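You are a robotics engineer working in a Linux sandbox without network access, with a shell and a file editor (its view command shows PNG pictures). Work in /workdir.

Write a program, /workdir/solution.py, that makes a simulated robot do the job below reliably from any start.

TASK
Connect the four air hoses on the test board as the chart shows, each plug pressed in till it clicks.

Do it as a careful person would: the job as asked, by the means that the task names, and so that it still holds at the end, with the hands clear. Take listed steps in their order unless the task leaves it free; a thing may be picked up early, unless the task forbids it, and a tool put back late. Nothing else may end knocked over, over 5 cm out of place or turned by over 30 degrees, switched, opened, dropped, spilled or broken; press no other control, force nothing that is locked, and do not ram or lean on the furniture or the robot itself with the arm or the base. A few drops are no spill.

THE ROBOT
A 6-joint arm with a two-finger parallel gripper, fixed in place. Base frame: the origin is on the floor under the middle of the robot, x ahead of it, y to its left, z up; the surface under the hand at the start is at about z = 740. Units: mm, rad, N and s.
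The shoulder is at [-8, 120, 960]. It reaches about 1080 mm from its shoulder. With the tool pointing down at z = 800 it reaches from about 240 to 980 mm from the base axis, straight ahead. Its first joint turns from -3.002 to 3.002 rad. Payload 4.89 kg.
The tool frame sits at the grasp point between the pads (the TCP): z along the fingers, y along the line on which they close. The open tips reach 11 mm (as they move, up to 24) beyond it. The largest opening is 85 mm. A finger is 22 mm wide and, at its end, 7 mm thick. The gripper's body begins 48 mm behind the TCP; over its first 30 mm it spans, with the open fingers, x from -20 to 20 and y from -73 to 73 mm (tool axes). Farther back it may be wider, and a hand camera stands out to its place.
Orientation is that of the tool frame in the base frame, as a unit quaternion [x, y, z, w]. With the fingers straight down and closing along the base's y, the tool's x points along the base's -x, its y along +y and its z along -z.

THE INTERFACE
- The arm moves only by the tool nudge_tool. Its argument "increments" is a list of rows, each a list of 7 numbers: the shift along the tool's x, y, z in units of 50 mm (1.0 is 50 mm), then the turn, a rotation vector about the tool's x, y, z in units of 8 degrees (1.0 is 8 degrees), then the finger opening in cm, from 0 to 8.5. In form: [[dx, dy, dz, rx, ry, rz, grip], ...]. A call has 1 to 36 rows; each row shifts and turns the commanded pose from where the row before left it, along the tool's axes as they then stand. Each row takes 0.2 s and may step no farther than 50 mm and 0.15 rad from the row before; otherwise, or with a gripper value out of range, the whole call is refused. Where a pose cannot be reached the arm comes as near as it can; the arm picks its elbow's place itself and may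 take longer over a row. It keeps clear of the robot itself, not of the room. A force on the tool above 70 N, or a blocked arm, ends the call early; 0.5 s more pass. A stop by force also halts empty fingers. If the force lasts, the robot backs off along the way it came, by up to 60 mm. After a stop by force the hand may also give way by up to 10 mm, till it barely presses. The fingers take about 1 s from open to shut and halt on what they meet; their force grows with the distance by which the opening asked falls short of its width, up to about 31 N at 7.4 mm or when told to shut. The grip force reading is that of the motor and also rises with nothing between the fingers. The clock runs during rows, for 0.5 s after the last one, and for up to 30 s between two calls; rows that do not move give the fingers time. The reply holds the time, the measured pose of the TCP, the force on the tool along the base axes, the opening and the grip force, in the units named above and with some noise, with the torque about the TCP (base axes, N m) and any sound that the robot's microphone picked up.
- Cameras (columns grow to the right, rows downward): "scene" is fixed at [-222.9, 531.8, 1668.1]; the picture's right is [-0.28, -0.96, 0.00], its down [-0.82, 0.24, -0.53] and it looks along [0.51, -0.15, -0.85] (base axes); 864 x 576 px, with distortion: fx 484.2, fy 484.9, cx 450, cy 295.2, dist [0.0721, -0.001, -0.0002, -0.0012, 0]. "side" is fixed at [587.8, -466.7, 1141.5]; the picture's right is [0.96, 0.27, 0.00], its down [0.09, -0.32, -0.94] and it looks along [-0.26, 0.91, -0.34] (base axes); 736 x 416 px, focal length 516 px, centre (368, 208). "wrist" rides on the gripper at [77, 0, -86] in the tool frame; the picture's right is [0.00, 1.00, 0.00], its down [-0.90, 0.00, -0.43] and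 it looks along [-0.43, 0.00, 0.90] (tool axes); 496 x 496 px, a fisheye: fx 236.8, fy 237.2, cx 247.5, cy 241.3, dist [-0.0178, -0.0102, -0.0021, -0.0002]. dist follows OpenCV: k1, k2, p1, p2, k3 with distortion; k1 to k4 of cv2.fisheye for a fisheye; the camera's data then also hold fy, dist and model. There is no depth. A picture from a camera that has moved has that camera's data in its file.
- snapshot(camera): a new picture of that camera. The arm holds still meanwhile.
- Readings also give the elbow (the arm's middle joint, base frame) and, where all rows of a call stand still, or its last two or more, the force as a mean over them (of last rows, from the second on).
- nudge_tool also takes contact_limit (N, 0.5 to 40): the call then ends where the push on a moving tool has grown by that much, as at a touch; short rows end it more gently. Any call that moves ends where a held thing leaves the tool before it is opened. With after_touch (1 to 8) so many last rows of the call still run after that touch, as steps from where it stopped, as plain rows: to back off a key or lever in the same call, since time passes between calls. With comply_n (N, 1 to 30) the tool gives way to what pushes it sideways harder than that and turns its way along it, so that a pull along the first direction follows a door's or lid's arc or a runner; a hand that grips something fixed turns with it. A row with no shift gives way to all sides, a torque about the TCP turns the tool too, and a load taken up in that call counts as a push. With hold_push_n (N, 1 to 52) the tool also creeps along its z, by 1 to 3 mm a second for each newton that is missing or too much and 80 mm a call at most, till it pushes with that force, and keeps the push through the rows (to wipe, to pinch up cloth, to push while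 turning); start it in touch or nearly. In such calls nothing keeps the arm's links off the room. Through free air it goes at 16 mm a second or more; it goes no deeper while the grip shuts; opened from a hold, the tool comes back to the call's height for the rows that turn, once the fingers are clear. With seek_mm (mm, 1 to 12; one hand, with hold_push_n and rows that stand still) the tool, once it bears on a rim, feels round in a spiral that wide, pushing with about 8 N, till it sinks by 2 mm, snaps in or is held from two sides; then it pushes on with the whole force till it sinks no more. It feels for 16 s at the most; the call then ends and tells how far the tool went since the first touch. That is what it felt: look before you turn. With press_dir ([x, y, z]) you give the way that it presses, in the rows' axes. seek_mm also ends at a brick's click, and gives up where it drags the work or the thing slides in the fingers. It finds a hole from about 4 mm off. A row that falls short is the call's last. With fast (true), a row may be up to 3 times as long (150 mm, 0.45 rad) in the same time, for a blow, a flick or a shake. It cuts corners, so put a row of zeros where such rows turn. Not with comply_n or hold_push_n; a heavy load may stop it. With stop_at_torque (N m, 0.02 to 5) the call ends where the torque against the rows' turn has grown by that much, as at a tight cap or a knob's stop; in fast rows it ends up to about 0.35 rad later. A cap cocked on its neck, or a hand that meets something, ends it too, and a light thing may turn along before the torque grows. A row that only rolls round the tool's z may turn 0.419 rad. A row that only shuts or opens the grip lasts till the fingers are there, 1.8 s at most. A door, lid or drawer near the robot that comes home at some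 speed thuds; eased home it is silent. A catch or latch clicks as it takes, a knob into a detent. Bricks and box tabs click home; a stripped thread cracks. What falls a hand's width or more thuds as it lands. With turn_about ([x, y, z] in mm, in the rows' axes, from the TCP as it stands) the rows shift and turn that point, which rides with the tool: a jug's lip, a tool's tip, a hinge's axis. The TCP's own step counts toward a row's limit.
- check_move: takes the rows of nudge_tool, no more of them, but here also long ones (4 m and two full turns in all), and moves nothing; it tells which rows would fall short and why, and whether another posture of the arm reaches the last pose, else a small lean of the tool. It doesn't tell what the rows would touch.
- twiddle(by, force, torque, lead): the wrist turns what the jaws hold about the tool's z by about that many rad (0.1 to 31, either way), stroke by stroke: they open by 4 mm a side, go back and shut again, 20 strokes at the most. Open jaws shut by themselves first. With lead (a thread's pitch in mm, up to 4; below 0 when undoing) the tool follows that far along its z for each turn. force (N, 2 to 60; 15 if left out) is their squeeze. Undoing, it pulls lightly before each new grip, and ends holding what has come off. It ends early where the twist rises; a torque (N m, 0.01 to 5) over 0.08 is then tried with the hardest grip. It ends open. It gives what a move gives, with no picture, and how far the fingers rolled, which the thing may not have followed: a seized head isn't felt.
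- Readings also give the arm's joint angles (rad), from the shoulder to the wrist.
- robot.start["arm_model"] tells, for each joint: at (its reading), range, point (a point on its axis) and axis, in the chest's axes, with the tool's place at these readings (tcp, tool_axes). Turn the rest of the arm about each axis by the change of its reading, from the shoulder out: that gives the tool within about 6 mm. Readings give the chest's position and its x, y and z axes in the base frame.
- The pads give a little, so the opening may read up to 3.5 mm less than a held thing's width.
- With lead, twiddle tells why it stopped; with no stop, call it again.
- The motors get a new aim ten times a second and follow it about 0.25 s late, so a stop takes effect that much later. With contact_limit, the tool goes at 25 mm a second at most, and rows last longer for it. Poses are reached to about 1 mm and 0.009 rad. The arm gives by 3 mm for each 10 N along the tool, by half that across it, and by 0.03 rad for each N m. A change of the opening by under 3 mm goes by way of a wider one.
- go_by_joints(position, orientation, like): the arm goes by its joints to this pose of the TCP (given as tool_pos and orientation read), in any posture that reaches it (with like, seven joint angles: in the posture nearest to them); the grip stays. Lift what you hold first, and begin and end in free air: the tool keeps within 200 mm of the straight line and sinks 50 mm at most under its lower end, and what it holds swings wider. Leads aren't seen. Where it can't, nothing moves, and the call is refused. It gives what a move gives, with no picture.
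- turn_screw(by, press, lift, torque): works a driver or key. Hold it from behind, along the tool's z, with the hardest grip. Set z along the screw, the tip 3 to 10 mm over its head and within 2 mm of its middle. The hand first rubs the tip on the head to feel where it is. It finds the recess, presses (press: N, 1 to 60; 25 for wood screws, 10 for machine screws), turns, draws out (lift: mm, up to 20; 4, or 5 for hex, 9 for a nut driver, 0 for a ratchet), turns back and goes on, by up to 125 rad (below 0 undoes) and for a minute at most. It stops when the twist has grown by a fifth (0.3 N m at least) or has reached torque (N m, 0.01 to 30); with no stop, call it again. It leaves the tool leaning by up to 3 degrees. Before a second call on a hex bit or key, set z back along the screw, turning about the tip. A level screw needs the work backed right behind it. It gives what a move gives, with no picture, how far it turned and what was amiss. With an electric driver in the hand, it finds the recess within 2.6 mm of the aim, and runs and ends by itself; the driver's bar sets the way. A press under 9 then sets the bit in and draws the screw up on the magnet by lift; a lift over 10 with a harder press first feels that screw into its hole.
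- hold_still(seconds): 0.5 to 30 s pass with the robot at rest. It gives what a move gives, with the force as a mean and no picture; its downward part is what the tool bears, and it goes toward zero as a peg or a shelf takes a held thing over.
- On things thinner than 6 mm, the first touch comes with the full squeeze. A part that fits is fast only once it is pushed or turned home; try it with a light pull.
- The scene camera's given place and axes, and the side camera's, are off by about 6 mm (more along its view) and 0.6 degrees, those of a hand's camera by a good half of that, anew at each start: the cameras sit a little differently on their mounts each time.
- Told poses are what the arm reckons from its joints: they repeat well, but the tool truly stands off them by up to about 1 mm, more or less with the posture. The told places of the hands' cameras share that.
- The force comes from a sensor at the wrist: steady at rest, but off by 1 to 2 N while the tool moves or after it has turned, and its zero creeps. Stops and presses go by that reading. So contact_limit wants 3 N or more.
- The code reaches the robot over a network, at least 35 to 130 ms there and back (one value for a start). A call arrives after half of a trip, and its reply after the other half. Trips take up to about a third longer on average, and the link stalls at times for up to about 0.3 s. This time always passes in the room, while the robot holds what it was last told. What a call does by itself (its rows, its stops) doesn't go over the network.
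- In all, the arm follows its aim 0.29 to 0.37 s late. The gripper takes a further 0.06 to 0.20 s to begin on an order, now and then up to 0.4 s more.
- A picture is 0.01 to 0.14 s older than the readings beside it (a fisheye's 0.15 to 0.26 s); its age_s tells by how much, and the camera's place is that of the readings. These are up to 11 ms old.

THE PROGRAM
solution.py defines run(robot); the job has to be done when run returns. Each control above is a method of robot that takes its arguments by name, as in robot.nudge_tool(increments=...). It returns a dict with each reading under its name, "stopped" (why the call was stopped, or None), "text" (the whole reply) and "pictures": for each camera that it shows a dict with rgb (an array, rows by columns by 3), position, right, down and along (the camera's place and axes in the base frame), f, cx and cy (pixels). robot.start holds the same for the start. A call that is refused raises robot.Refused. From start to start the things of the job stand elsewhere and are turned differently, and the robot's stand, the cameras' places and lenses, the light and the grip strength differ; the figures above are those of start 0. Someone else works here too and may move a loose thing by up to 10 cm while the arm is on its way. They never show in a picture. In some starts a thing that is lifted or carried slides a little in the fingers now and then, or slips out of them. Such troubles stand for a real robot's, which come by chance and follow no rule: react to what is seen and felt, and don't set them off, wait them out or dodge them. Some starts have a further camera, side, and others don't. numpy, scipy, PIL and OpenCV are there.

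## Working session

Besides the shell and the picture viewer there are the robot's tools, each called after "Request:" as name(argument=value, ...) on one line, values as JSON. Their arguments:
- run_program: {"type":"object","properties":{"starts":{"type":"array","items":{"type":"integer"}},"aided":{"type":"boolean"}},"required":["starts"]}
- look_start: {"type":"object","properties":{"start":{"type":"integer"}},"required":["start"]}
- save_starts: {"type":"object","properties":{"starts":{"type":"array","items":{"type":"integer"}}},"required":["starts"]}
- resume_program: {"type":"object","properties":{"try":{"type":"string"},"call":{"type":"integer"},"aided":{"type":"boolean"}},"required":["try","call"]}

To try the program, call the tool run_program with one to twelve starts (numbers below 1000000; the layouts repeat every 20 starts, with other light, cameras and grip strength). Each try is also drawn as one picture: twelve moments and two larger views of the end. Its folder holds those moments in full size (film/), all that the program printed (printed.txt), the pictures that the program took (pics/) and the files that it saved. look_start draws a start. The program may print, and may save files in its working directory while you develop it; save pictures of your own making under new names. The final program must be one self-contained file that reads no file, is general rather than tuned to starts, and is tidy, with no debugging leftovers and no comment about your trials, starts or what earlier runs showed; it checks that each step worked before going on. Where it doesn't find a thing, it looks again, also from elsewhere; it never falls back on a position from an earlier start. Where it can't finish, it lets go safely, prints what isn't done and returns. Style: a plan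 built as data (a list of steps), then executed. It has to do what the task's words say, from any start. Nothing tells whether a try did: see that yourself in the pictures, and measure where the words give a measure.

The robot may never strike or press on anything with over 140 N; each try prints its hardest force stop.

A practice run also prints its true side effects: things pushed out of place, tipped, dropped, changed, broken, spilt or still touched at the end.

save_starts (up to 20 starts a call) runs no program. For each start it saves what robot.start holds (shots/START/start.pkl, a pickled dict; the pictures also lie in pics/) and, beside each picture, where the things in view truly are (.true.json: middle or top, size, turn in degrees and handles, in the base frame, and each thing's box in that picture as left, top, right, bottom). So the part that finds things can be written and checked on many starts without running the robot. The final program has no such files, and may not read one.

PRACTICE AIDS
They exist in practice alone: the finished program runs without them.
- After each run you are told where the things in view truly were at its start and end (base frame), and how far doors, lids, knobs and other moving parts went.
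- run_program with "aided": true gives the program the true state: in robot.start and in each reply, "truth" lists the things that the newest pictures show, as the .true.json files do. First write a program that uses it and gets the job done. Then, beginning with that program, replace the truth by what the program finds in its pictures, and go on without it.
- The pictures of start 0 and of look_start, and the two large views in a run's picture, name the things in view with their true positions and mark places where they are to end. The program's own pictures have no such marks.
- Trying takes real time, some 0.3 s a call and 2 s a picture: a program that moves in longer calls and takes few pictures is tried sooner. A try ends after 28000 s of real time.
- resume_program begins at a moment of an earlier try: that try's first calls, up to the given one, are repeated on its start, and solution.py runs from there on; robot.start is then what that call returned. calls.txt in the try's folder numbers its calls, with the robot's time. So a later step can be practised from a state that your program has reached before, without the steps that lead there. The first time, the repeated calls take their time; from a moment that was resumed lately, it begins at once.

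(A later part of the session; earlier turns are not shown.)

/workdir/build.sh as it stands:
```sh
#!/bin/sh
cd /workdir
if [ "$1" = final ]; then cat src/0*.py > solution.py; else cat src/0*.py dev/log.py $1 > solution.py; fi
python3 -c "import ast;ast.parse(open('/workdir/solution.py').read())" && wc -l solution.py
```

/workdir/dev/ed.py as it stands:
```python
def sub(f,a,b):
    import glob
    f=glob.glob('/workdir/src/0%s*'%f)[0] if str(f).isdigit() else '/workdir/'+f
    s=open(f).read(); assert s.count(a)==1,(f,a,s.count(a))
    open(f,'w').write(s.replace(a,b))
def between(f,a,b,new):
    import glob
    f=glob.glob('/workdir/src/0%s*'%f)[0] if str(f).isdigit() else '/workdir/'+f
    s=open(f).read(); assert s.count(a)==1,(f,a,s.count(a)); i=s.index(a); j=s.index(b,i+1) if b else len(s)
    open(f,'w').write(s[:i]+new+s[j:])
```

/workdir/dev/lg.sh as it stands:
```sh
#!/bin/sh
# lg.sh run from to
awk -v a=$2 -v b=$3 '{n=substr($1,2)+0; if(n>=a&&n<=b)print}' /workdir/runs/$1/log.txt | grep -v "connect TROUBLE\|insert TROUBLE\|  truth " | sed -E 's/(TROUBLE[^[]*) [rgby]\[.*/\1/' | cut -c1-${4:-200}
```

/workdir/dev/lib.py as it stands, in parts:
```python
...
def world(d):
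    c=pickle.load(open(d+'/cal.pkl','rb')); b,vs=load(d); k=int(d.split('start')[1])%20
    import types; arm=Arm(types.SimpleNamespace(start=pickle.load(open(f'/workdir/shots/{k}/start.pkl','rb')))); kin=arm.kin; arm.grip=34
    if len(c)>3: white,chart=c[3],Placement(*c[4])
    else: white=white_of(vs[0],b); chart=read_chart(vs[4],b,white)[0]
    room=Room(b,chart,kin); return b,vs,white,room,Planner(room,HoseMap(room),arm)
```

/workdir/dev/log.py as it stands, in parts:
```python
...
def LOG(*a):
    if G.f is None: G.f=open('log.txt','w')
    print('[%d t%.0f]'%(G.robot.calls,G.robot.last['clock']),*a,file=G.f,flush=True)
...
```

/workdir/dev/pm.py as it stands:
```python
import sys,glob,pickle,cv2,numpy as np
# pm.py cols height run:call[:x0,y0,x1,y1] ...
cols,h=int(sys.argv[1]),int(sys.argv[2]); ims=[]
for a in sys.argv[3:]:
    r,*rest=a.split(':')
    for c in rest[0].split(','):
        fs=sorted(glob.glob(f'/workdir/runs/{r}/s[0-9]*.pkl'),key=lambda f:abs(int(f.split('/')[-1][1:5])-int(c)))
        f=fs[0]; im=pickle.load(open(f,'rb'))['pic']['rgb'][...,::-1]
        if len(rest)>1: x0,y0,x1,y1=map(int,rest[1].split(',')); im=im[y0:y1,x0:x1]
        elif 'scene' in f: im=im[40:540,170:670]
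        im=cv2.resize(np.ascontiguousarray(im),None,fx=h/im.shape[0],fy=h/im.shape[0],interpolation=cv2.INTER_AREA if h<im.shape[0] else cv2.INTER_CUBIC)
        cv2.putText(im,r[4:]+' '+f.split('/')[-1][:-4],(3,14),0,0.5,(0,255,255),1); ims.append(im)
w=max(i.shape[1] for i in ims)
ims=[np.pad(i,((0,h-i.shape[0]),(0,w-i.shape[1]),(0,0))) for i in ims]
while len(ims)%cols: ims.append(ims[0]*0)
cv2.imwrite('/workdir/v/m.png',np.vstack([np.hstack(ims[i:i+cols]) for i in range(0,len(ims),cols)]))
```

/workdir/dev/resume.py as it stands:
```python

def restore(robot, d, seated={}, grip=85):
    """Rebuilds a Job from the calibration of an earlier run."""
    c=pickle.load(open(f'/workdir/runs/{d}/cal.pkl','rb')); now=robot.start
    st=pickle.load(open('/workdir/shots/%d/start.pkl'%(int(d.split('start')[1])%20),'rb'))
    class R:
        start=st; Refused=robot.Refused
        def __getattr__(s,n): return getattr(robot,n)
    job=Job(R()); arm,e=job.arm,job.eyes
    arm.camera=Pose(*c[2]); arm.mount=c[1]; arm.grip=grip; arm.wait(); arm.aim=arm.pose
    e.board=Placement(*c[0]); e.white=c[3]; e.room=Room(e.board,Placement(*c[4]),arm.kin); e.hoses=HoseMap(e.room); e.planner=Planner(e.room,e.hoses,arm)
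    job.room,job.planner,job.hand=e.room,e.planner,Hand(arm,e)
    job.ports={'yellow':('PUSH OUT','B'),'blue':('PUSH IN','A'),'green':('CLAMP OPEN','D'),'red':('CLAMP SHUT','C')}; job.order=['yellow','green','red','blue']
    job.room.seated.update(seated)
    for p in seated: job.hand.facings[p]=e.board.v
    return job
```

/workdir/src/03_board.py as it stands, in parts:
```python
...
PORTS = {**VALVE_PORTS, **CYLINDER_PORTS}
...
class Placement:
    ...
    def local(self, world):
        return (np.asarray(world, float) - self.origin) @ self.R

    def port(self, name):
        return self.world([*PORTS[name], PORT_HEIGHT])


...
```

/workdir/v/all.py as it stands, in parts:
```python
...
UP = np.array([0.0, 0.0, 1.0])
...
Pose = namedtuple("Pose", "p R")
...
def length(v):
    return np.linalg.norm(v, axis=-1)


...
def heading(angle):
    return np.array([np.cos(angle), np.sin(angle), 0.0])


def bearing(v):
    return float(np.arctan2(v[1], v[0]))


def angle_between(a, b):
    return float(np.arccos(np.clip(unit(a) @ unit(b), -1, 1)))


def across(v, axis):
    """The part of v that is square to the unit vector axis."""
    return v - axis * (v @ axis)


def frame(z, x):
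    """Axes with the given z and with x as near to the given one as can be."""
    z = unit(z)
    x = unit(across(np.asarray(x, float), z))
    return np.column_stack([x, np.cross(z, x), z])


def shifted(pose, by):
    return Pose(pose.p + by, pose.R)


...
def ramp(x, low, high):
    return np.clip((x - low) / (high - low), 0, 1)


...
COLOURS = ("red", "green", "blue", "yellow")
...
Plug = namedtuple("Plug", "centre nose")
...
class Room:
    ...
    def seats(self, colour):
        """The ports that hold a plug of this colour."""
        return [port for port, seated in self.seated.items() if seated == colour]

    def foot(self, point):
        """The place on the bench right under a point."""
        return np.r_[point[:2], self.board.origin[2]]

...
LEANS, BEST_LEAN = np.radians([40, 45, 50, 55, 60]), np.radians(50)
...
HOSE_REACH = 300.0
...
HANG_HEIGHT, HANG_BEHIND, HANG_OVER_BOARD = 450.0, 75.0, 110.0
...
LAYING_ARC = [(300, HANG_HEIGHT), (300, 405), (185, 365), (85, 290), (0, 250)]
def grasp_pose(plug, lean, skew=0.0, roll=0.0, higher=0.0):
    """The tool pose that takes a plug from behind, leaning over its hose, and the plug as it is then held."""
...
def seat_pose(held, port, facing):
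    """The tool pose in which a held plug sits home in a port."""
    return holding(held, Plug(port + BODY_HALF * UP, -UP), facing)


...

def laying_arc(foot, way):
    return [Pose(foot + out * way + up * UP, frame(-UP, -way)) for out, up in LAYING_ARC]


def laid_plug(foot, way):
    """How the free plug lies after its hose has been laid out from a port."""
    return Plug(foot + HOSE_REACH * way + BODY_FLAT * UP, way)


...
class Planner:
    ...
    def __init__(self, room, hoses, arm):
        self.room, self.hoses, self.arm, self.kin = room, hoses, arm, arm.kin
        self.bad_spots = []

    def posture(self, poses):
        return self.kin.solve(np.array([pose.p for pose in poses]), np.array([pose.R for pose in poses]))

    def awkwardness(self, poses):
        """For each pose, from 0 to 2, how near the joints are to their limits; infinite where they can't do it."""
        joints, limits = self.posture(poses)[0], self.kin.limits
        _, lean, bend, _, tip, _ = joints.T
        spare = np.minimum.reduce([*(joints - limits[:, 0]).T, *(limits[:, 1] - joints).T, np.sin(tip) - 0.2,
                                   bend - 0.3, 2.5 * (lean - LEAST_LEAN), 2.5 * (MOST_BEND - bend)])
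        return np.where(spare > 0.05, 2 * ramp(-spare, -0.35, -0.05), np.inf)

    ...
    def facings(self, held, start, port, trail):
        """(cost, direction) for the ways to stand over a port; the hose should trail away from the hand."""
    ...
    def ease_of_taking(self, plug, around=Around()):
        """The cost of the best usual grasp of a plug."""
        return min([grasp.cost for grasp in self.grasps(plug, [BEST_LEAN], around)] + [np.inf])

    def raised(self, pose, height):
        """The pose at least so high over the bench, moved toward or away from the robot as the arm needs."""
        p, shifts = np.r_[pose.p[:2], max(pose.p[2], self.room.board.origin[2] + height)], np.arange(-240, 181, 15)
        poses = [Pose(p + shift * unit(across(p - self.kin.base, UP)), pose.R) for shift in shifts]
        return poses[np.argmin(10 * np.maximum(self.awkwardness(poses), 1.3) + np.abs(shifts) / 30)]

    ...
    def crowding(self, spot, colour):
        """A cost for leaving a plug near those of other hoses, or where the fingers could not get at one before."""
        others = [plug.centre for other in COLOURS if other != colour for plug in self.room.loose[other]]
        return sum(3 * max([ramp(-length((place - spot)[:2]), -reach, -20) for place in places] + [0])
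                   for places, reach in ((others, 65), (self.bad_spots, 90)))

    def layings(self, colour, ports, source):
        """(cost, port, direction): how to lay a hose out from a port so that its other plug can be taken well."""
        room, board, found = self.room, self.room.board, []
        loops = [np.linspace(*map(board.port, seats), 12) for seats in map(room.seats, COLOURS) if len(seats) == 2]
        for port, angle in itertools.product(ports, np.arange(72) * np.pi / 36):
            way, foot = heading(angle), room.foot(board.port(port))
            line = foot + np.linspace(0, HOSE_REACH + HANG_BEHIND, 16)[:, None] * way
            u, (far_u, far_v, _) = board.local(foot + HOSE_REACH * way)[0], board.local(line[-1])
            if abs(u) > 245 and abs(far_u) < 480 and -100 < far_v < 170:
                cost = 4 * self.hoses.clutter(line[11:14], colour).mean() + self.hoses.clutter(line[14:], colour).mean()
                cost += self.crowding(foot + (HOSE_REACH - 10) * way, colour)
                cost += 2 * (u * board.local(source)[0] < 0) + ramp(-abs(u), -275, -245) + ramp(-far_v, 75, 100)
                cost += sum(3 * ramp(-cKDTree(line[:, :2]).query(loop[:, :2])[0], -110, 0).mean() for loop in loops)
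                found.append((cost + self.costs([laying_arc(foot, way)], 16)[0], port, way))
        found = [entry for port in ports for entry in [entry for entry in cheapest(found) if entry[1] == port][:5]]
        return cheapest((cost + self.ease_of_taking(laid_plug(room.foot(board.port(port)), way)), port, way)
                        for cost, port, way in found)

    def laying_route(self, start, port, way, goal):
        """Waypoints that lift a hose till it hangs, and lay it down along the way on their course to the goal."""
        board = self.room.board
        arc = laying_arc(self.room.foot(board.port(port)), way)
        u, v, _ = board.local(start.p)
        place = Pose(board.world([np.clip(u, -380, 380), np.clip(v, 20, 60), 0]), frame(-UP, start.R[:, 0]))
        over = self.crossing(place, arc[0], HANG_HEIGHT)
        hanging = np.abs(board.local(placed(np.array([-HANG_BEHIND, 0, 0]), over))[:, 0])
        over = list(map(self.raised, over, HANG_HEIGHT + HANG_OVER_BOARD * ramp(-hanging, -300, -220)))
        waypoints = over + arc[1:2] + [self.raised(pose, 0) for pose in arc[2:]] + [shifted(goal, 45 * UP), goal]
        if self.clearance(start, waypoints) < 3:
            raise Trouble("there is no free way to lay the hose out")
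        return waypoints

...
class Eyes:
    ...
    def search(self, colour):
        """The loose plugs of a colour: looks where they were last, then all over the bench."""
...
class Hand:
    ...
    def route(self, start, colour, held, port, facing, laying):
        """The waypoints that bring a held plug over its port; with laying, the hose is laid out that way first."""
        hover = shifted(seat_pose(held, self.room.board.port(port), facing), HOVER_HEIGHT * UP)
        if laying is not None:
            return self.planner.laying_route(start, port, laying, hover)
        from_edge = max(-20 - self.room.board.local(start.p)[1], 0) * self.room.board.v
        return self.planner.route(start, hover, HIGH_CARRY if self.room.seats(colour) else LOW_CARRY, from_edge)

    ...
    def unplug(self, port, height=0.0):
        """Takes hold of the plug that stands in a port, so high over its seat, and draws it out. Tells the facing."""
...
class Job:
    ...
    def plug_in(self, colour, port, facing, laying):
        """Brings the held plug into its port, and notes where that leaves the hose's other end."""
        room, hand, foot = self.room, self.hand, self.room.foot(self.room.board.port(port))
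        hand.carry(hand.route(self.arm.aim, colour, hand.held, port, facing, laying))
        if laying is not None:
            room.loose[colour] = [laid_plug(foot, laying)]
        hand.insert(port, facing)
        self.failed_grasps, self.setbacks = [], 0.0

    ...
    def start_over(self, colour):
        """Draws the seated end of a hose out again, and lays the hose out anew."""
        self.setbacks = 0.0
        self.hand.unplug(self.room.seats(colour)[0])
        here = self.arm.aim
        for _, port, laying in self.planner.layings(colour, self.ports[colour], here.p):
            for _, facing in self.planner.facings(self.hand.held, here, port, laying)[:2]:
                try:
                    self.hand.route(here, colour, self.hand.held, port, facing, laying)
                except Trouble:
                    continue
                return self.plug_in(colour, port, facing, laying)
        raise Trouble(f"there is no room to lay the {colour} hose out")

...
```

```bash
cd /workdir && ls runs/025_start23 | grep -E 's0(1[5-9]|2|30)' | tr '\n' ' '; python3 dev/pm.py 3 496 025_start23:191,200,245,254,299,308; dev/lg.sh 025_start23 140 310 200 | grep 'carry\|held'; dev/lg.sh 025_start23 635 720 200 | grep -v 'press'
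```

```text
s0164_wrist_insert.pkl s0188_scene_connect.pkl s0191_wrist_search.pkl s0194_wrist_examine.pkl s0198_wrist_examine.pkl s0199_wrist_trouble.pkl s0200_scene_trouble.pkl s0219_wrist_insert.pkl s0245_wrist_search.pkl s0248_wrist_examine.pkl s0252_wrist_examine.pkl s0253_wrist_trouble.pkl s0254_scene_trouble.pkl s0276_wrist_insert.pkl s0299_wrist_search.pkl s0302_wrist_examine.pkl s0306_wrist_examine.pkl s0307_wrist_trouble.pkl s0308_scene_trouble.pkl [150 t292]      carry -> None F [-0.1 -0.2 -0.5] open 16.0
[163 t353]      carry -> None F [-1.4  0.7  0.4] open 16.0
[164 t353]     held: axial -0.3 side -0.2 skew 0.8 expect [ 75.  141.8  96.5] 
[218 t488]      carry -> None F [-0.3  0.   0.3] open 14.0
[219 t488]     held: axial 0.4 side 0.0 skew 0.8 expect [ 74.7 141.9  96.6] 
[275 t628]      carry -> None F [-0.4  0.6 -0.2] open 14.0
[276 t628]     held: axial -0.8 side 0.0 skew 0.8 expect [ 74.3 141.9  98. ] 
[635 t1313]   inspect -> None 
[635 t1313]   connect green 2
[638 t1318]     search -> [Plug([208.3  49.5  10.2] -87° p-8.9)] crossed 0 
[645 t1334]     examine -> [Plug([208.6  48.8   9. ] -88° p-3.6), Around(0 plugs, 10 strands)] 
[645 t1334]    deliver TROUBLE the fingers cannot get at the green plug
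[648 t1340]   connect green 2
[648 t1340]    start_over green
[648 t1340]     unplug CLAMP OPEN
[657 t1355]      lower -> 0.5 
[659 t1360]     ! unplug  pop [ 59.1 134.9 117.9] F [-0.1 -0.2 -0.2] 14.4
[659 t1360]     unplug -> 25° 
[659 t1360]     plug_in green D -64° -9°
[668 t1422]      carry -> None F [-0.1  0.2  0.3] open 14.0
[669 t1422]     held: axial 0.3 side 0.4 skew 1.6 expect [91.1  0.6 98.1] 
[692 t1456]    start_over -> None 
[695 t1462]     search -> [Plug([213.2 -23.5   8.7] 26° p-21.1)] crossed 0 
[702 t1478]     examine -> [Plug([214.6 -23.4  11.5] 27° p-16.7), Around(0 plugs, 21 strands)] 
[704 t1478]     feasible -> True cost 2.3 CLAMP OPEN
[704 t1478]     take green Plug([214.6 -23.4  11.5] 27° p-16.7) Grasp(lean 50 open 34 cost 1.3 head 21)
[712 t1496]      confirm -> Plug([214.2 -23.2  11.5] 26° p-18.2) from Plug([214.6 -23.4  11.5] 27° p-16.7)
[713 t1499]      lower -> 2.2 
[715 t1503]      carry -> None F [-0.2  0.  -0.8] open 16.0
[715 t1503]     take -> None Held([-5.   0.  25.3] lean 50.0 skew 0.0) open 16.0
[715 t1503]     plug_in green CLAMP OPEN -154° None
```

View /workdir/v/m.png

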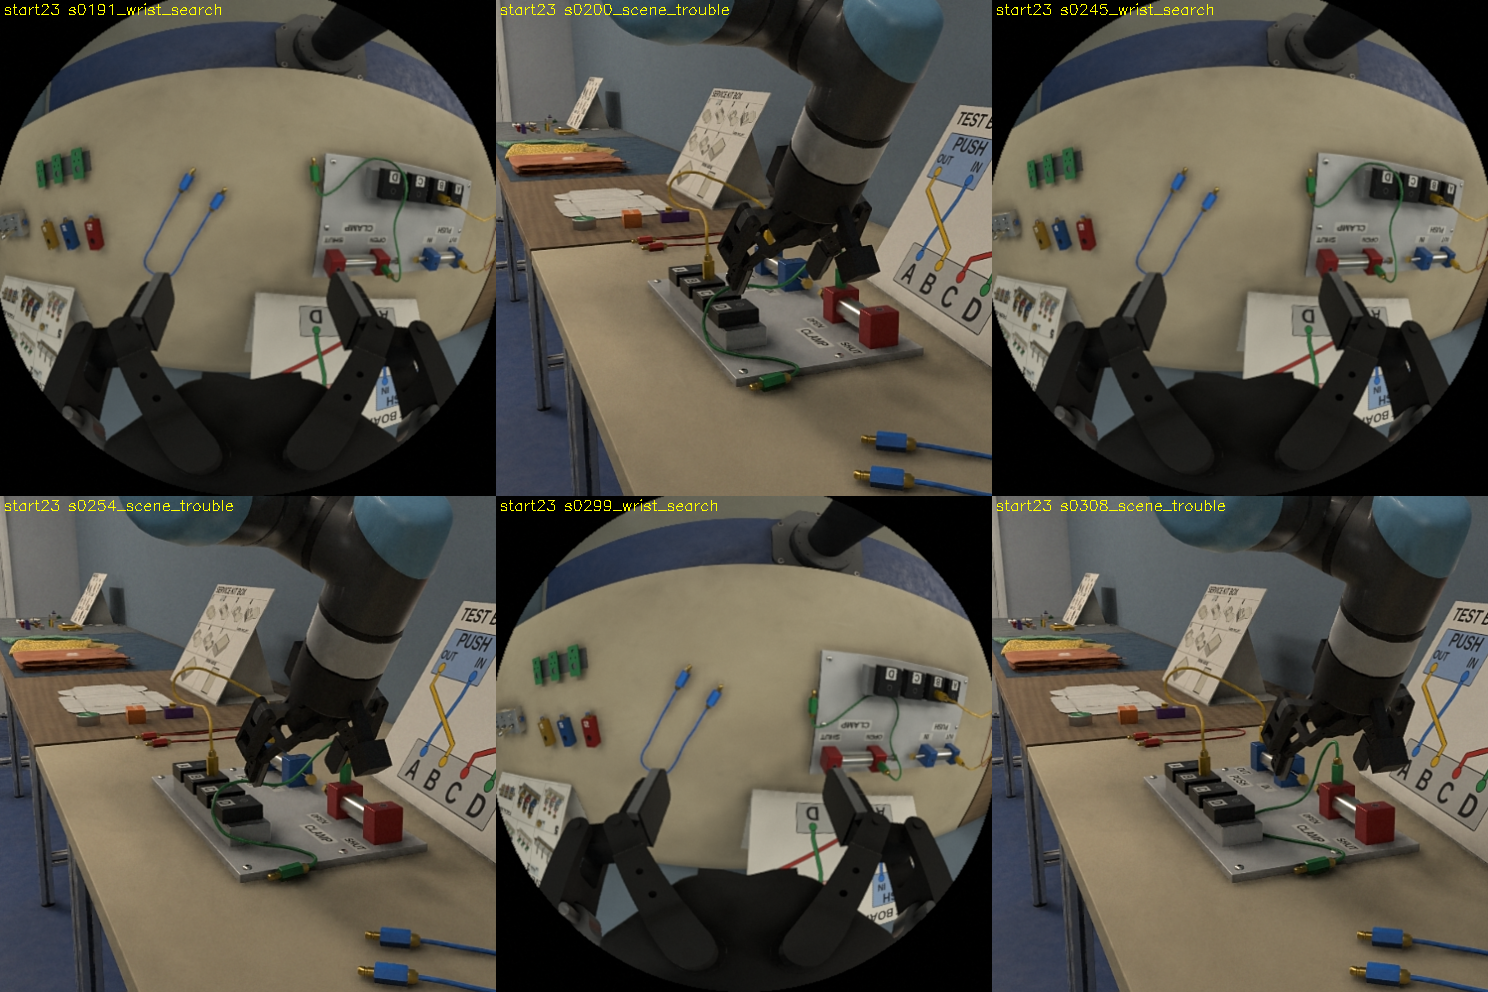

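```bash
cd /workdir && cat > dev/t20.py <<'EOF'
exec(open('dev/lib.py').read())
import re
def show_route(d,port,way,facing,start=(132,-107,70)):
    b,vs,white,room,pl=world(d)
    w=b.R@heading(np.radians(way)); f=b.R@heading(np.radians(facing))
    held=grasp_pose(Plug(b.port(port),heading(0)),BEST_LEAN)[1]
    hover=shifted(seat_pose(held,b.port(port),f),34*UP)
    st=grasp_pose(Plug(b.world(start),b.R@heading(-1.24)),0.7)[0]
    print(d,'base',b.local(pl.kin.base),'chart',b.local(room.chart.origin))
    arc=laying_arc(room.foot(b.port(port)),w)
    for q in arc: print('  arc',b.local(q.p).round(),pl.awkwardness([q]),pl.posture([q])[0][0],'->',b.local(pl.raised(q,0).p).round())
    for q in pl.laying_route(st,port,w,hover): print('   ',b.local(q.p).round(),int(np.degrees(bearing(q.R[:,0]@b.R))),pl.awkwardness([q]))
show_route('runs/025_start23','CLAMP OPEN',-34.9,-14)
# where laid plugs landed, against the plan
for d in sorted(glob.glob('runs/025_*')+glob.glob('runs/021_*')):
    L=open(d+'/log.txt').read().split('\n'); out=[]
    for i,l in enumerate(L):
        m=re.search(r'plug_in (\w+) (.*) (-?\d+)° (-?\d+)°$',l)
        if m:
            nx=next((x for x in L[i+1:] if 'search ->' in x or ' plug_in ' in x),'')
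            q=re.search(r'search -> \[Plug\(\[([^\]]*)\] (-?\d+)',nx)
            if q:
                p=np.array(list(map(float,q.group(1).split())))[:2]-PORTS[m.group(2)]; a=int(m.group(4))
                out.append('%s%d:%d/%+d/%+d'%(m.group(2)[-4:].strip(),a,length(p),(np.degrees(bearing(p))-a+180)%360-180,(int(q.group(2))-a+180)%360-180))
    print(d[5:],*out)
EOF
python3 dev/t20.py
```

```text
runs/025_start23 base [  12.55 -487.59  220.39] chart [114. 346.   0.]
  arc [321. -30. 450.] [0.] [-0.05  0.11  1.33  1.44  1.57  1.34] -> [321. -30. 450.]
  arc [321. -30. 405.] [0.] [-0.05  0.1   1.46  1.56  1.57  1.34] -> [321. -30. 405.]
  arc [227.  36. 365.] [0.] [0.16 0.14 1.52 1.66 1.57 1.55] -> [227.  36. 365.]
  arc [145.  93. 290.] [0.] [0.33 0.24 1.59 1.83 1.57 1.73] -> [145.  93. 290.]
  arc [ 75. 142. 250.] [0.] [0.47 0.35 1.55 1.9  1.57 1.87] -> [ 75. 142. 250.]
    [127.  20. 560.] -70 [0.]
    [166.  10. 560.] -99 [0.]
    [205.   0. 517.] -128 [0.]
    [244. -10. 450.] -157 [0.]
    [282. -20. 450.] 173 [0.]
    [321. -30. 450.] 145 [0.]
    [321. -30. 405.] 145 [0.]
    [227.  36. 365.] 145 [0.]
    [145.  93. 290.] 145 [0.]
    [ 75. 142. 250.] 145 [0.]
    [ 58. 146. 162.] 166 [0.]
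    [ 58. 146. 117.] 166 [0.]
021_start21 OUT-139:304/-4/+4 SHUT-34:288/+7/+8 H IN-179:307/-10/-18
021_start22 C-170:277/-38/-65 H IN-175:286/-1/-7
021_start24 C175:311/+3/+2 A-174:275/-2/-7
021_start25 B-169:286/+4/+16 OPEN-39:260/-34/-51 C170:275/+1/+6 H IN-179:287/-3/-11
021_start26 B155:283/+16/+28 OPEN-34:272/-5/-25 C-169:283/+0/+11 H IN-169:294/-19/-28
021_start27 H IN-144:317/-4/-12
021_start28 C-170:278/+0/+29 H IN-170:298/-1/-6
021_start29 OUT-145:300/+3/-4 OPEN-35:258/-25/-48 C-170:275/-1/-12 A-175:277/+11/+21
021_start32 C-169:274/+4/+15 H IN-174:269/-9/-26
021_start34 B-164:290/-4/-3 C170:272/+5/-8 H IN-179:290/-2/-10
021_start35 C-169:296/-1/+16 H IN-169:291/-4/-18
021_start36 OUT-144:289/+0/+7 OUT-144:271/+0/-5 SHUT-39:201/-56/-98 H IN-179:287/+1/-11
025_start20 C174:328/+2/+12 H IN179:294/+0/-5
025_start23 OPEN-34:208/-13/-45 OPEN-34:189/-11/-49 OPEN-34:162/+0/-55 C-169:275/+0/+14 H IN-174:284/+0/+8 D-9:125/-1/+35
025_start30 C170:302/+5/-4 H IN-179:298/+0/-8
025_start31 B159:289/+10/+11 OPEN-40:298/+7/+14 C-170:281/+0/+12 H IN-160:301/-7/-11
025_start33 B155:272/+2/+3 OPEN-34:286/-8/-18 C175:271/+2/+8 H IN-179:288/-2/-9
025_start37 OPEN-40:286/-2/-12 C-170:287/+0/+14 H IN-165:301/-1/-9
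025_start38 OPEN-39:250/-6/+35 C-169:289/+3/+14 H IN-174:301/-3/-14
025_start39 B154:275/-1/-1 C-170:280/-3/+17 H IN-165:272/-2/-12
025_start42 C-169:278/+0/+13 H IN-174:294/-4/-5
025_start45 B-169:285/+8/+24 OPEN-39:283/-9/-21 C170:279/+1/+5 H IN-179:284/-2/-12
025_start49 OUT-145:292/+5/+2 OPEN-35:260/-26/-45 C-170:282/-25/-59 C-10:256/-22/-44 A-175:260/+1/+9
025_start54 B-164:272/+5/+19 C170:275/+2/+5 H IN-179:284/-2/-12
```

```bash
cd /workdir && ls runs/025_start23/film; python3 dev/pm.py 3 440 025_start23:164,219,276,188,669,695
```

```text
00_0s.png
01_55s.png
02_127s.png
03_202s.png
04_319s.png
05_474s.png
06_683s.png
07_810s.png
08_1008s.png
09_1194s.png
10_1413s.png
11_1590s.png
```

View /workdir/v/m.png

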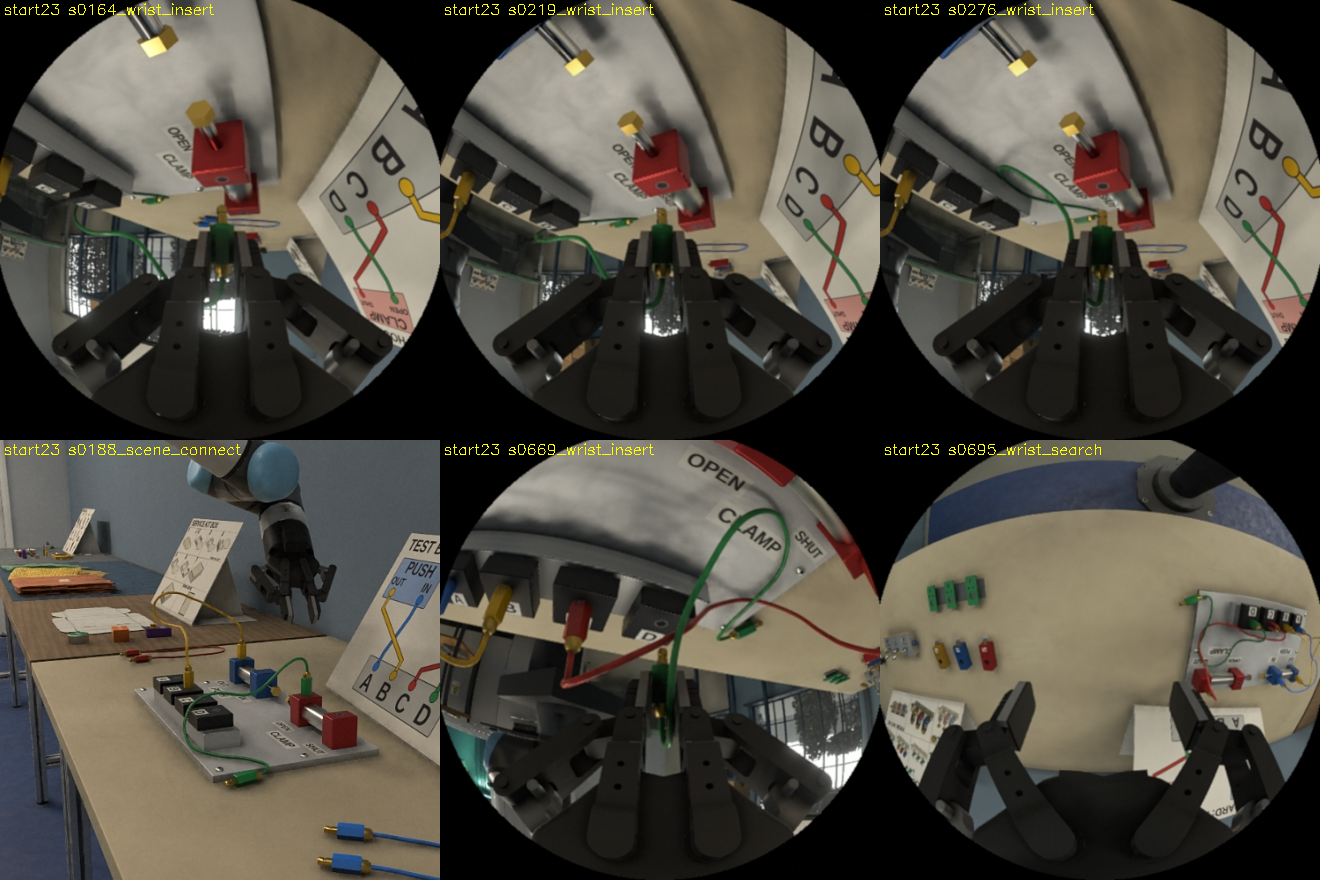

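```bash
cd /workdir && python3 - <<'EOF'
import cv2,numpy as np
I=[cv2.imread('runs/025_start23/film/'+n) for n in ('04_319s.png','05_474s.png','10_1413s.png')]
print([i.shape for i in I])
cv2.imwrite('v/m.png',np.hstack([cv2.resize(i,None,fx=520/i.shape[0],fy=520/i.shape[0]) for i in I]))
EOF
sed -n '148,164p;208,219p' runs/025_start23/calls.txt | tr '\n' ';'
```

```text
[(400, 640, 3), (400, 640, 3), (400, 640, 3)]
148 287.7 s nudge_tool;149 289.2 s nudge_tool;150 291.9 s nudge_tool;151 302.2 s nudge_tool;152 312.5 s nudge_tool;153 315.2 s nudge_tool;154 317.2 s nudge_tool;155 319.5 s nudge_tool;156 322.2 s nudge_tool;157 324.5 s nudge_tool;158 326.2 s nudge_tool;159 328.0 s nudge_tool;160 338.9 s nudge_tool;161 346.7 s nudge_tool;162 348.7 s nudge_tool;163 352.6 s nudge_tool;164 352.6 s snapshot;208 425.6 s nudge_tool;209 429.0 s nudge_tool;210 439.2 s nudge_tool;211 447.9 s nudge_tool;212 452.3 s nudge_tool;213 457.7 s nudge_tool;214 462.1 s nudge_tool;215 474.3 s nudge_tool;216 482.4 s nudge_tool;217 484.7 s nudge_tool;218 487.9 s nudge_tool;219 488.0 s snapshot;
```

View /workdir/v/m.png

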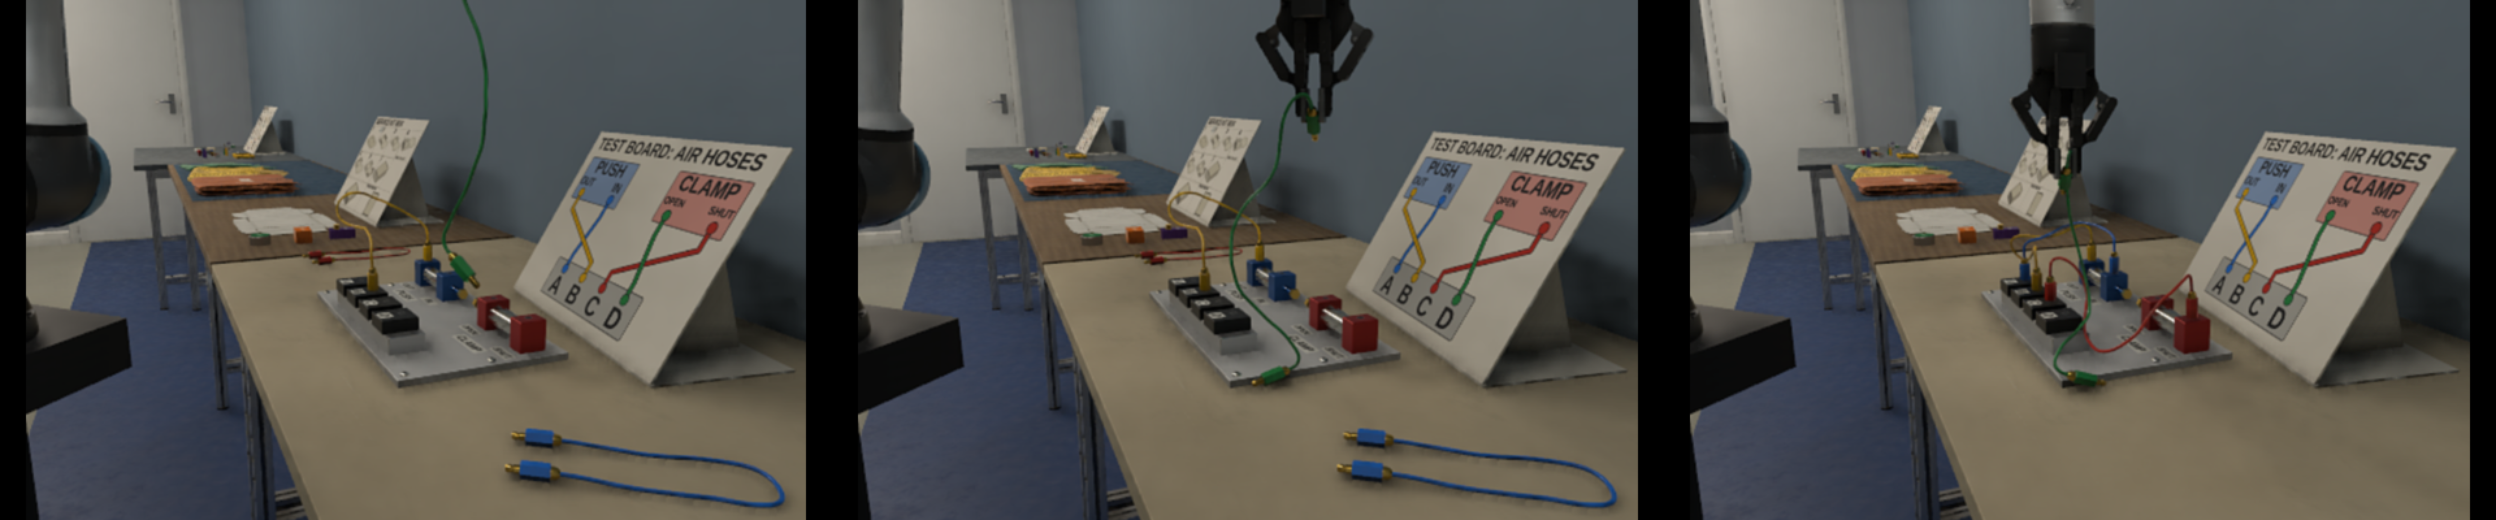

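```bash
cd /workdir && cat > /tmp/e1.py <<'EOF'
exec(open('/workdir/dev/ed.py').read())
between(7,'def laying_arc(foot, way):','def laid_plug(','''def laying_arc(foot, way, lower=0.0):
    return [Pose(foot + out * way + (up - lower * (up < HANG_HEIGHT)) * UP, frame(-UP, -way)) for out, up in LAYING_ARC]


''')
sub(7,'''        self.bad_spots = []
''','''        self.bad_spots = []
        self.laid = {colour: [] for colour in COLOURS}
        self.shortfall = dict.fromkeys(COLOURS, 0.0)
''')
sub(7,'''        """(cost, port, direction): how to lay a hose out from a port so that its other plug can be taken well."""
''','''        """(cost, port, direction): how to lay a hose out from a port so that its other plug can be taken well.

        A hose that has to be laid out anew is rather laid another way than before.
        """
''')
sub(7,'''                cost += self.crowding(foot + (HOSE_REACH - 10) * way, colour)
''','''                cost += self.crowding(foot + (HOSE_REACH - 10) * way, colour)
                cost += sum(2 * ramp(-angle_between(way, old), -0.35, 0) for end, old in self.laid[colour] if end == port)
''')
sub(7,'def laying_route(self, start, port, way, goal):','def laying_route(self, start, colour, port, way, goal):')
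sub(7,'arc = laying_arc(self.room.foot(board.port(port)), way)','arc = laying_arc(self.room.foot(board.port(port)), way, self.shortfall[colour])')
sub(7,'''    def laying_route(''','''    def note_shortfall(self, colour, port):
        """A curly hose draws its plug nearer than planned as it is laid out, and wants a lower arc."""
        for plug in self.room.loose[colour] if self.laid[colour] else []:
            reach = length(across(plug.centre - self.room.board.port(port), UP))
            self.shortfall[colour] = min(self.shortfall[colour] + max(HOSE_REACH - 30 - reach, 0), 80)

    def laying_route(''')
sub(9,'return self.planner.laying_route(start, port, laying, hover)','return self.planner.laying_route(start, colour, port, laying, hover)')
sub(9,'''            room.loose[colour] = [laid_plug(foot, laying)]
''','''            room.loose[colour] = [laid_plug(foot, laying)]
            self.planner.laid[colour].append((port, laying))
''')
sub(9,'''        self.setbacks = 0.0
        self.hand.unplug(self.room.seats(colour)[0])
''','''        self.setbacks, seat = 0.0, self.room.seats(colour)[0]
        self.planner.note_shortfall(colour, seat)
        self.hand.unplug(seat)
''')
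EOF
python3 /tmp/e1.py; cat > dev/e13.py <<'EOF'
def run(robot):
    job=restore(robot,'025_start23',{'B':'yellow','PUSH OUT':'yellow','CLAMP OPEN':'green'},85); b=job.room.board
    job.room.loose['green']=[Plug(b.world([215.6,-10.7,8]),b.R@heading(np.radians(-79)))]
    job.room.loose['blue']=[Plug(b.world([385,40,7]),-b.v),Plug(b.world([435,7,7]),-b.v)]
    job.planner.laid['green']=[('CLAMP OPEN',b.R@heading(np.radians(-34.9)))]
    job.hand.facings['CLAMP OPEN']=b.R@heading(np.radians(-14))
    job.arm.grip=34
    for k in range(2):
        job.start_over('green'); LOG('shortfall',job.planner.shortfall)
        plug=job.eyes.search('green')[0]; LOG('ease',job.planner.ease_of_taking(plug))
EOF
./build.sh "dev/resume.py dev/e13.py"
```

```text
1896 solution.py
```

Request:
resume_program(try="025_start23", call=201)

```text
start 23: the program ran to its end; ended at 648 s after 89 calls; force stops 0; side effects: none; picture: runs/026_start23/film.png
truly, at the start (base frame, mm): blue air hose middle [807.0, 107.0, 743.0]; blue plug middle [683.0, 115.0, 747.0], turned -79.0 degrees; blue plug middle [694.0, 56.0, 747.0], turned -79.0 degrees; yellow air hose middle [212.0, 563.0, 743.0]; yellow plug middle [101.0, 509.0, 747.0], turned -50.0 degrees; yellow plug middle [139.0, 463.0, 747.0], turned -50.0 degrees; red air hose middle [164.0, 779.0, 743.0]; red plug middle [65.0, 706.0, 747.0], turned -40.0 degrees; red plug middle [111.0, 667.0, 747.0], turned -40.0 degrees; green air hose middle [525.0, 168.0, 743.0]; green plug middle [413.0, 182.0, 747.0], turned -26.0 degrees; green plug middle [466.0, 156.0, 747.0], turned -26.0 degrees; seal tin middle [-124.0, 781.0, 750.0], turned -35.0 degrees; coil carton middle [-49.0, 841.0, 755.0], turned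 -50.0 degrees
truly, at the end (base frame, mm): blue air hose middle [807.0, 107.0, 743.0]; blue plug middle [683.0, 115.0, 747.0], turned -80.0 degrees; blue plug middle [694.0, 56.0, 747.0], turned -79.0 degrees; yellow air hose middle [324.0, 482.0, 874.0]; yellow plug middle [376.0, 574.0, 803.0], turned 90.0 degrees; yellow plug middle [375.0, 375.0, 803.0], turned 130.0 degrees; red air hose middle [164.0, 779.0, 743.0]; red plug middle [65.0, 706.0, 747.0], turned -40.0 degrees; red plug middle [111.0, 667.0, 747.0], turned -40.0 degrees; green air hose middle [434.0, 187.0, 772.0]; green plug middle [460.0, 290.0, 803.0], turned 165.0 degrees; green plug middle [514.0, 80.0, 747.0], turned 156.0 degrees; seal plate middle [808.0, -136.0, 756.0], turned -45.0 degrees; valve body middle [902.0, -31.0, 752.0], turned -48.0 degrees; seal plate middle [852.0, -180.0, 756.0], turned -45.0 degrees; seal rest middle [852.0, -180.0, 747.0], turned -45.0 degrees
```

```bash
cd /workdir && grep -v press runs/026_start23/log.txt | cut -c1-200
```

```text
[1 t412]   start_over green
[1 t412]    unplug CLAMP OPEN
[10 t428]     lower -> 1.2 
[12 t433]     ! unplug  pop [ 59.4 134.2 118.5] F [ 0.1 -0.2 -0.6] 14.0
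[12 t433]    unplug -> 25° 
[12 t433]    plug_in green CLAMP OPEN 5° -4°
[20 t494]     carry -> None F [-0.5  0.1  0.1] open 14.0
[21 t494]     held: axial 0.1 side 0.1 skew 0.8 expect [ 74.6 141.7  97.4] 
[44 t528]   start_over -> None 
[44 t528] shortfall {'red': 0.0, 'green': np.float64(62.42916871583327), 'blue': 0.0, 'yellow': 0.0}
[47 t532]   search -> [Plug([389.3  80.6   7.7] -59° p-17.2)] crossed 1 
[47 t532] ease 0.0
[47 t532]   start_over green
[47 t532]    unplug CLAMP OPEN
[55 t546]     lower -> 0.3 
[57 t550]     ! unplug  pop [ 58.6 134.8 117.6] F [ 0.   0.2 -0.3] 15.6
[57 t550]    unplug -> 25° 
[57 t550]    plug_in green D -14° -14°
[65 t612]     carry -> None F [-0.5  0.1 -0. ] open 15.6
[66 t612]     held: axial 0.3 side -0.0 skew 0.7 expect [89.7  0.3 96.8] 
[86 t642]   start_over -> None 
[86 t642] shortfall {'red': 0.0, 'green': np.float64(62.42916871583327), 'blue': 0.0, 'yellow': 0.0}
[89 t648]   search -> [Plug([ 276.5 -106.8    7.8] -70° p-11.8)] crossed 0 
[89 t648] ease 0.0
```

```bash
cd /workdir && dev/lg.sh 025_start31 335 530 250 | grep -v '! press'; dev/lg.sh 025_start49 300 337 200 | grep -v press; python3 dev/pm.py 3 440 025_start31:$(ls runs/025_start31 | grep -E 's0(3[4-9]|4).*insert' | sed -E 's/s0*([0-9]+)_.*/\1/' | head -1) 025_start49:336,338
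```

```text
[339 t769]        press -> 16.1  16.9:3/1 15.7:3/1 16.1:10/2 | off [-0.3  0.8] open 15.5
[349 t782]        press -> 15.5  16.3:1/0 16.2:5/1 15.5:9/2 | off [-0.3 -0.7] open 15.5
[362 t801]        press -> 12.5  16.5:1/1 14.4:1/0 12.8:1/0 12.7:3/0 12.6:6/1 12.5:11/2 | off [0.4 0.1] open 15.5
[375 t820]        press -> 12.2  16.7:0/0 14.6:1/1 13.4:1/1 12.4:3/1 12.4:7/1 12.2:9/1 | off [ 0.6 -0.4] open 15.5
[388 t838]        press -> 11.4  16.4:-0/0 14.7:0/1 12.8:1/0 11.8:2/1 11.7:3/0 11.4:9/0 | off [ 0.5 -0.1] open 15.5
[405 t863]        press -> 6.2  15.4:-0/1 13.8:0/0 12.8:0/1 12.7:3/0 11.2:7/1 10.4:4/6 9.1:4/3 7.5:4/3 6.7:5/3 6.2:7/0 | off [0.4 2. ] open 15.2
[409 t870]        press -> 3.6  5.3:10/1 4.4:12/2 4.0:13/2 3.6:15/2 | off [0.6 1.8] open 15.2
[414 t878]        press -> 1.6  3.2:18/0 2.6:20/0 1.6:21/3 1.6:24/2 1.6:27/1 | off [1.5 1. ] open 14.3
[431 t903]        press -> 6.0  16.5:0/0 15.0:1/1 12.8:1/0 11.6:1/0 11.4:3/2 10.4:5/4 8.8:4/3 8.1:6/3 6.5:5/4 6.0:8/1 | off [1.4 1.3] open 13.9
[435 t910]        press -> 3.8  5.4:10/1 5.1:11/1 4.6:13/1 3.8:15/1 | off [1.6 1.5] open 13.9
[440 t918]        press -> 1.8  3.2:18/3 2.4:20/1 2.1:22/2 2.0:25/3 1.8:26/2 | off [1.7 0.7] open 13.9
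[458 t945]        press -> 4.7  16.7:0/1 14.8:0/1 12.5:0/1 11.7:1/0 11.0:3/2 10.0:3/4 8.5:5/3 6.9:4/3 6.0:6/1 5.5:6/2 4.7:9/1 | off [1.  1.6] open 13.9
[461 t950]        press -> 3.5  4.5:10/1 4.1:12/1 3.5:14/1 | off [0.9 1.4] open 13.9
[462 t951]        press -> 0.8  0.8:11/1 | off [0.9 1.9] open 13.9
[466 t957]   connect -> None 
[466 t957]   connect red 2
[469 t962]     search -> [Plug([-246.8  -53.1    9.1] -158° p-13.2)] crossed 0 
[475 t976]     examine -> [Plug([-247.7  -53.3    8.9] -158° p-4.7), Around(0 plugs, 0 strands)] 
[477 t976]     feasible -> True cost 1.7 CLAMP SHUT
[477 t976]     take red Plug([-247.7  -53.3    8.9] -158° p-4.7) Grasp(lean 50 open 34 cost 0.0 head -159)
[481 t986]      confirm -> Plug([-247.1  -52.8    8.9] -158° p-5.6) from Plug([-247.7  -53.3    8.9] -158° p-4.7)
[482 t989]      lower -> 0.4 
[484 t993]      carry -> None F [-0.8 -0.8 -1. ] open 16.1
[484 t993]     take -> None Held([-3.4  0.  24.3] lean 50.0 skew 0.0) open 16.1
[484 t993]     plug_in red CLAMP SHUT -175° None
[494 t1032]      carry -> None F [ 1.2 -0.7  0.1] open 15.5
[495 t1032]     held: axial -1.4 side 0.5 skew 0.3 expect [171.2 141.3  99. ] 
[507 t1051]        press -> 6.3  16.0:0/1 14.0:-0/1 12.7:-0/0 12.2:1/2 11.1:2/2 10.0:3/1 9.5:4/0 7.6:3/3 6.8:5/0 6.3:7/1 | off [-0.3 -0.9] open 15.5
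[512 t1059]        press -> 1.5  6.0:9/1 5.2:11/1 4.9:12/1 2.6:12/1 1.5:10/1 | off [-0.3 -1. ] open 15.5
[516 t1065]   connect -> None 
[516 t1065]   connect blue 1
[522 t1073]     search -> [Plug([456.7 -48.9   8.8] -90° p-8.4), Plug([397.1 -48.3   6.5] -91° p-1.6)] crossed 0 
[529 t1093]     examine -> [Plug([396.8 -48.4   7. ] -91° p0.0), Around(1 plugs, 0 strands)] 
[302 t667]      carry -> None F [ 0.1 -0.1 -0.4] open 15.9
[303 t667]     held: axial -1.5 side 0.1 skew 0.3 expect [29.9 -1.  99.2] 
[326 t701]   connect -> None 
[326 t701]   connect red 2
[329 t706]     search -> [Plug([-242.4   73.7    7.4] 131° p-1.4)] crossed 0 
[336 t722]     examine -> [Plug([-243.    74.5    7.7] 131° p-3.1), Around(2 plugs, 72 strands)] 
[336 t722]    deliver TROUBLE the fingers cannot get at the red plug
```

View /workdir/v/m.png

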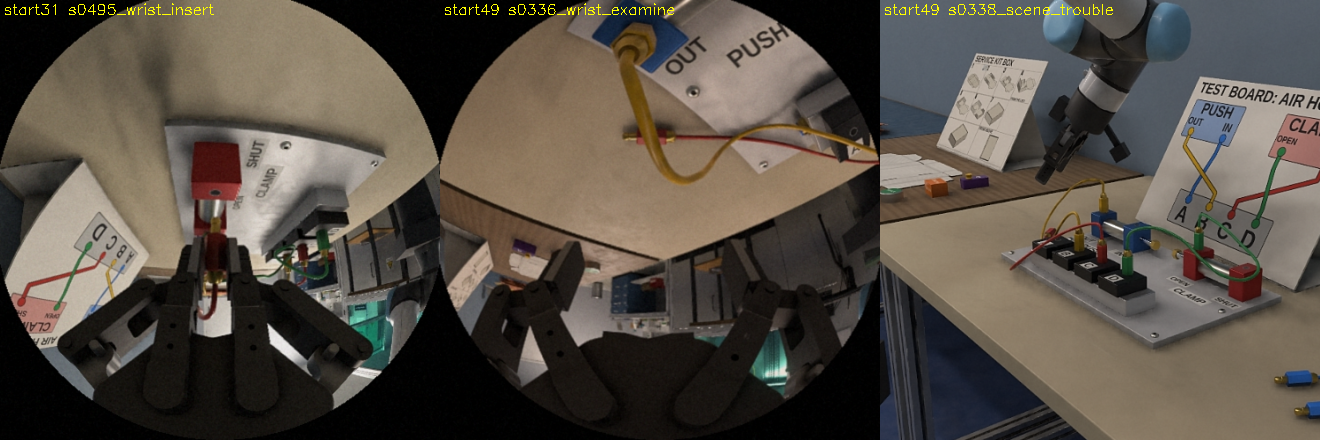

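```bash
cd /workdir && dev/lg.sh 025_start31 310 338 250 | grep -v '! press'; dev/lg.sh 025_start31 540 620 200 | grep 'press ->\|held\|plug_in'; dev/lg.sh 025_start23 385 500 200 | grep 'press ->\|held\|plug_in'; dev/lg.sh 025_start30 370 460 200 | grep 'press ->\|held\|plug_in'; f(){ ls runs/$1 | grep -E "$2.*insert" | sed -E 's/s0*([0-9]+)_.*/\1/' | head -1; }; python3 dev/pm.py 4 440 025_start31:$(f 025_start31 's03[0-3]'),$(f 025_start31 's05[4-9]') 025_start23:$(f 025_start23 's0(39|4[01])') 025_start30:$(f 025_start30 's0(3[7-9]|4[01])')
```

```text
[314 t696]      confirm -> Plug([-369.1 -129.1    6.9] -126° p-1.2) from Plug([-369.  -129.7    7. ] -126° p0.0)
[315 t699]      lower -> 0.4 
[317 t703]      carry -> None F [ 0.6  0.4 -0.5] open 16.1
[317 t703]     take -> None Held([-4.4  0.  22.8] lean 60.0 skew 0.0) open 16.1
[317 t703]     plug_in red C 174° -170°
[330 t757]      carry -> None F [ 1.7  0.9 -0.2] open 15.5
[331 t757]     held: axial -1.5 side 0.5 skew -0.2 expect [30.4 -0.6 98. ] 
[552 t1191]     held: axial -0.1 side 0.1 skew -0.3 expect [-74.7 143.4  96.8] 
[559 t1202]        press -> 13.2  16.0:-0/0 13.7:-0/0 13.4:1/1 13.3:4/1 13.2:7/1 | off [ 0.1 -0.3] open 13.9
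[571 t1219]        press -> 12.7  16.7:1/0 14.7:0/1 13.0:2/0 12.8:6/1 12.7:9/2 | off [0.4 0.4] open 13.9
[583 t1236]        press -> 13.4  16.3:1/1 14.4:1/1 13.6:1/1 13.5:4/1 13.4:8/1 | off [ 0.2 -0.5] open 13.9
[600 t1261]        press -> 6.0  16.0:0/0 13.8:0/0 13.0:0/0 11.8:0/0 10.5:2/2 10.2:3/2 8.6:6/2 6.9:5/2 6.9:6/2 6.0:9/2 | off [-0.4 -0.4] open 13.9
[603 t1266]        press -> 4.2  5.5:11/1 4.6:13/1 4.2:14/1 | off [-0.4 -0.1] open 13.9
[605 t1269]        press -> 0.9  2.9:15/1 0.9:13/1 | off [-0.1 -0.5] open 13.9
[389 t852]     plug_in red CLAMP SHUT -74° None
[399 t888]     held: axial 0.5 side -0.0 skew -0.1 expect [169.1 144.6  96.4] 
[409 t901]        press -> 13.5  16.3:0/0 14.3:0/0 14.0:3/0 13.8:5/1 13.5:8/2 | off [ 0.5 -0.7] open 16.0
[426 t924]        press -> 8.1  16.3:0/0 14.6:0/0 13.4:0/0 12.1:1/0 11.7:3/0 10.9:4/2 10.1:6/1 8.9:6/0 8.2:6/1 8.1:10/2 | off [0.2 0.6] open 16.0
[428 t927]        press -> 7.0  7.4:12/2 7.0:14/0 | off [0.3 1. ] open 16.0
[440 t943]        press -> 14.1  16.4:0/0 14.6:0/0 14.2:2/0 14.1:6/2 14.1:9/1 | off [-0.3  0.2] open 16.0
[452 t958]        press -> 13.5  15.9:-0/0 13.9:0/0 13.7:2/1 13.6:5/1 13.5:10/2 | off [0.  0.5] open 16.0
[465 t976]        press -> 12.8  16.5:0/0 14.3:0/0 13.5:0/0 12.9:3/1 12.9:5/1 12.8:10/1 | off [0.2 0.3] open 16.0
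[476 t990]        press -> 14.1  16.6:0/0 14.6:0/0 14.4:3/1 14.1:7/2 | off [-0.1 -0. ] open 16.0
[488 t1005]        press -> 12.5  16.8:0/0 14.7:0/0 14.3:3/0 13.9:5/1 12.5:7/3 | off [ 1.3 -0.5] open 16.0
[370 t804]     held: axial -0.1 side 0.2 skew -0.1 expect [-76.5 139.4  96.7] 
[380 t818]        press -> 13.1  17.1:-0/0 15.1:0/0 13.3:3/0 13.1:6/1 13.1:9/1 | off [ 0.  -0.4] open 14.1
[393 t834]        press -> 12.7  16.5:0/0 14.6:0/0 13.6:0/0 12.9:3/0 12.8:6/0 12.7:9/1 | off [-0.1  0.2] open 14.1
[404 t849]        press -> 13.2  16.1:0/0 14.1:1/0 13.3:2/0 13.3:4/1 13.2:8/1 | off [0.  0.2] open 14.1
[422 t873]        press -> 5.2  16.2:0/0 14.1:0/0 12.7:0/0 12.0:0/1 10.7:1/1 9.9:3/1 8.9:5/2 7.7:4/1 6.1:5/1 5.9:6/2 5.2:9/2 | off [-0.1 -0.4] open 14.1
[425 t878]        press -> 3.9  4.8:10/1 4.2:13/2 3.9:13/1 | off [ 0.  -0.5] open 14.1
[426 t879]        press -> 0.3  0.3:10/1 | off [-0.4 -0.3] open 14.1
[453 t929]     plug_in blue A 35° None
```

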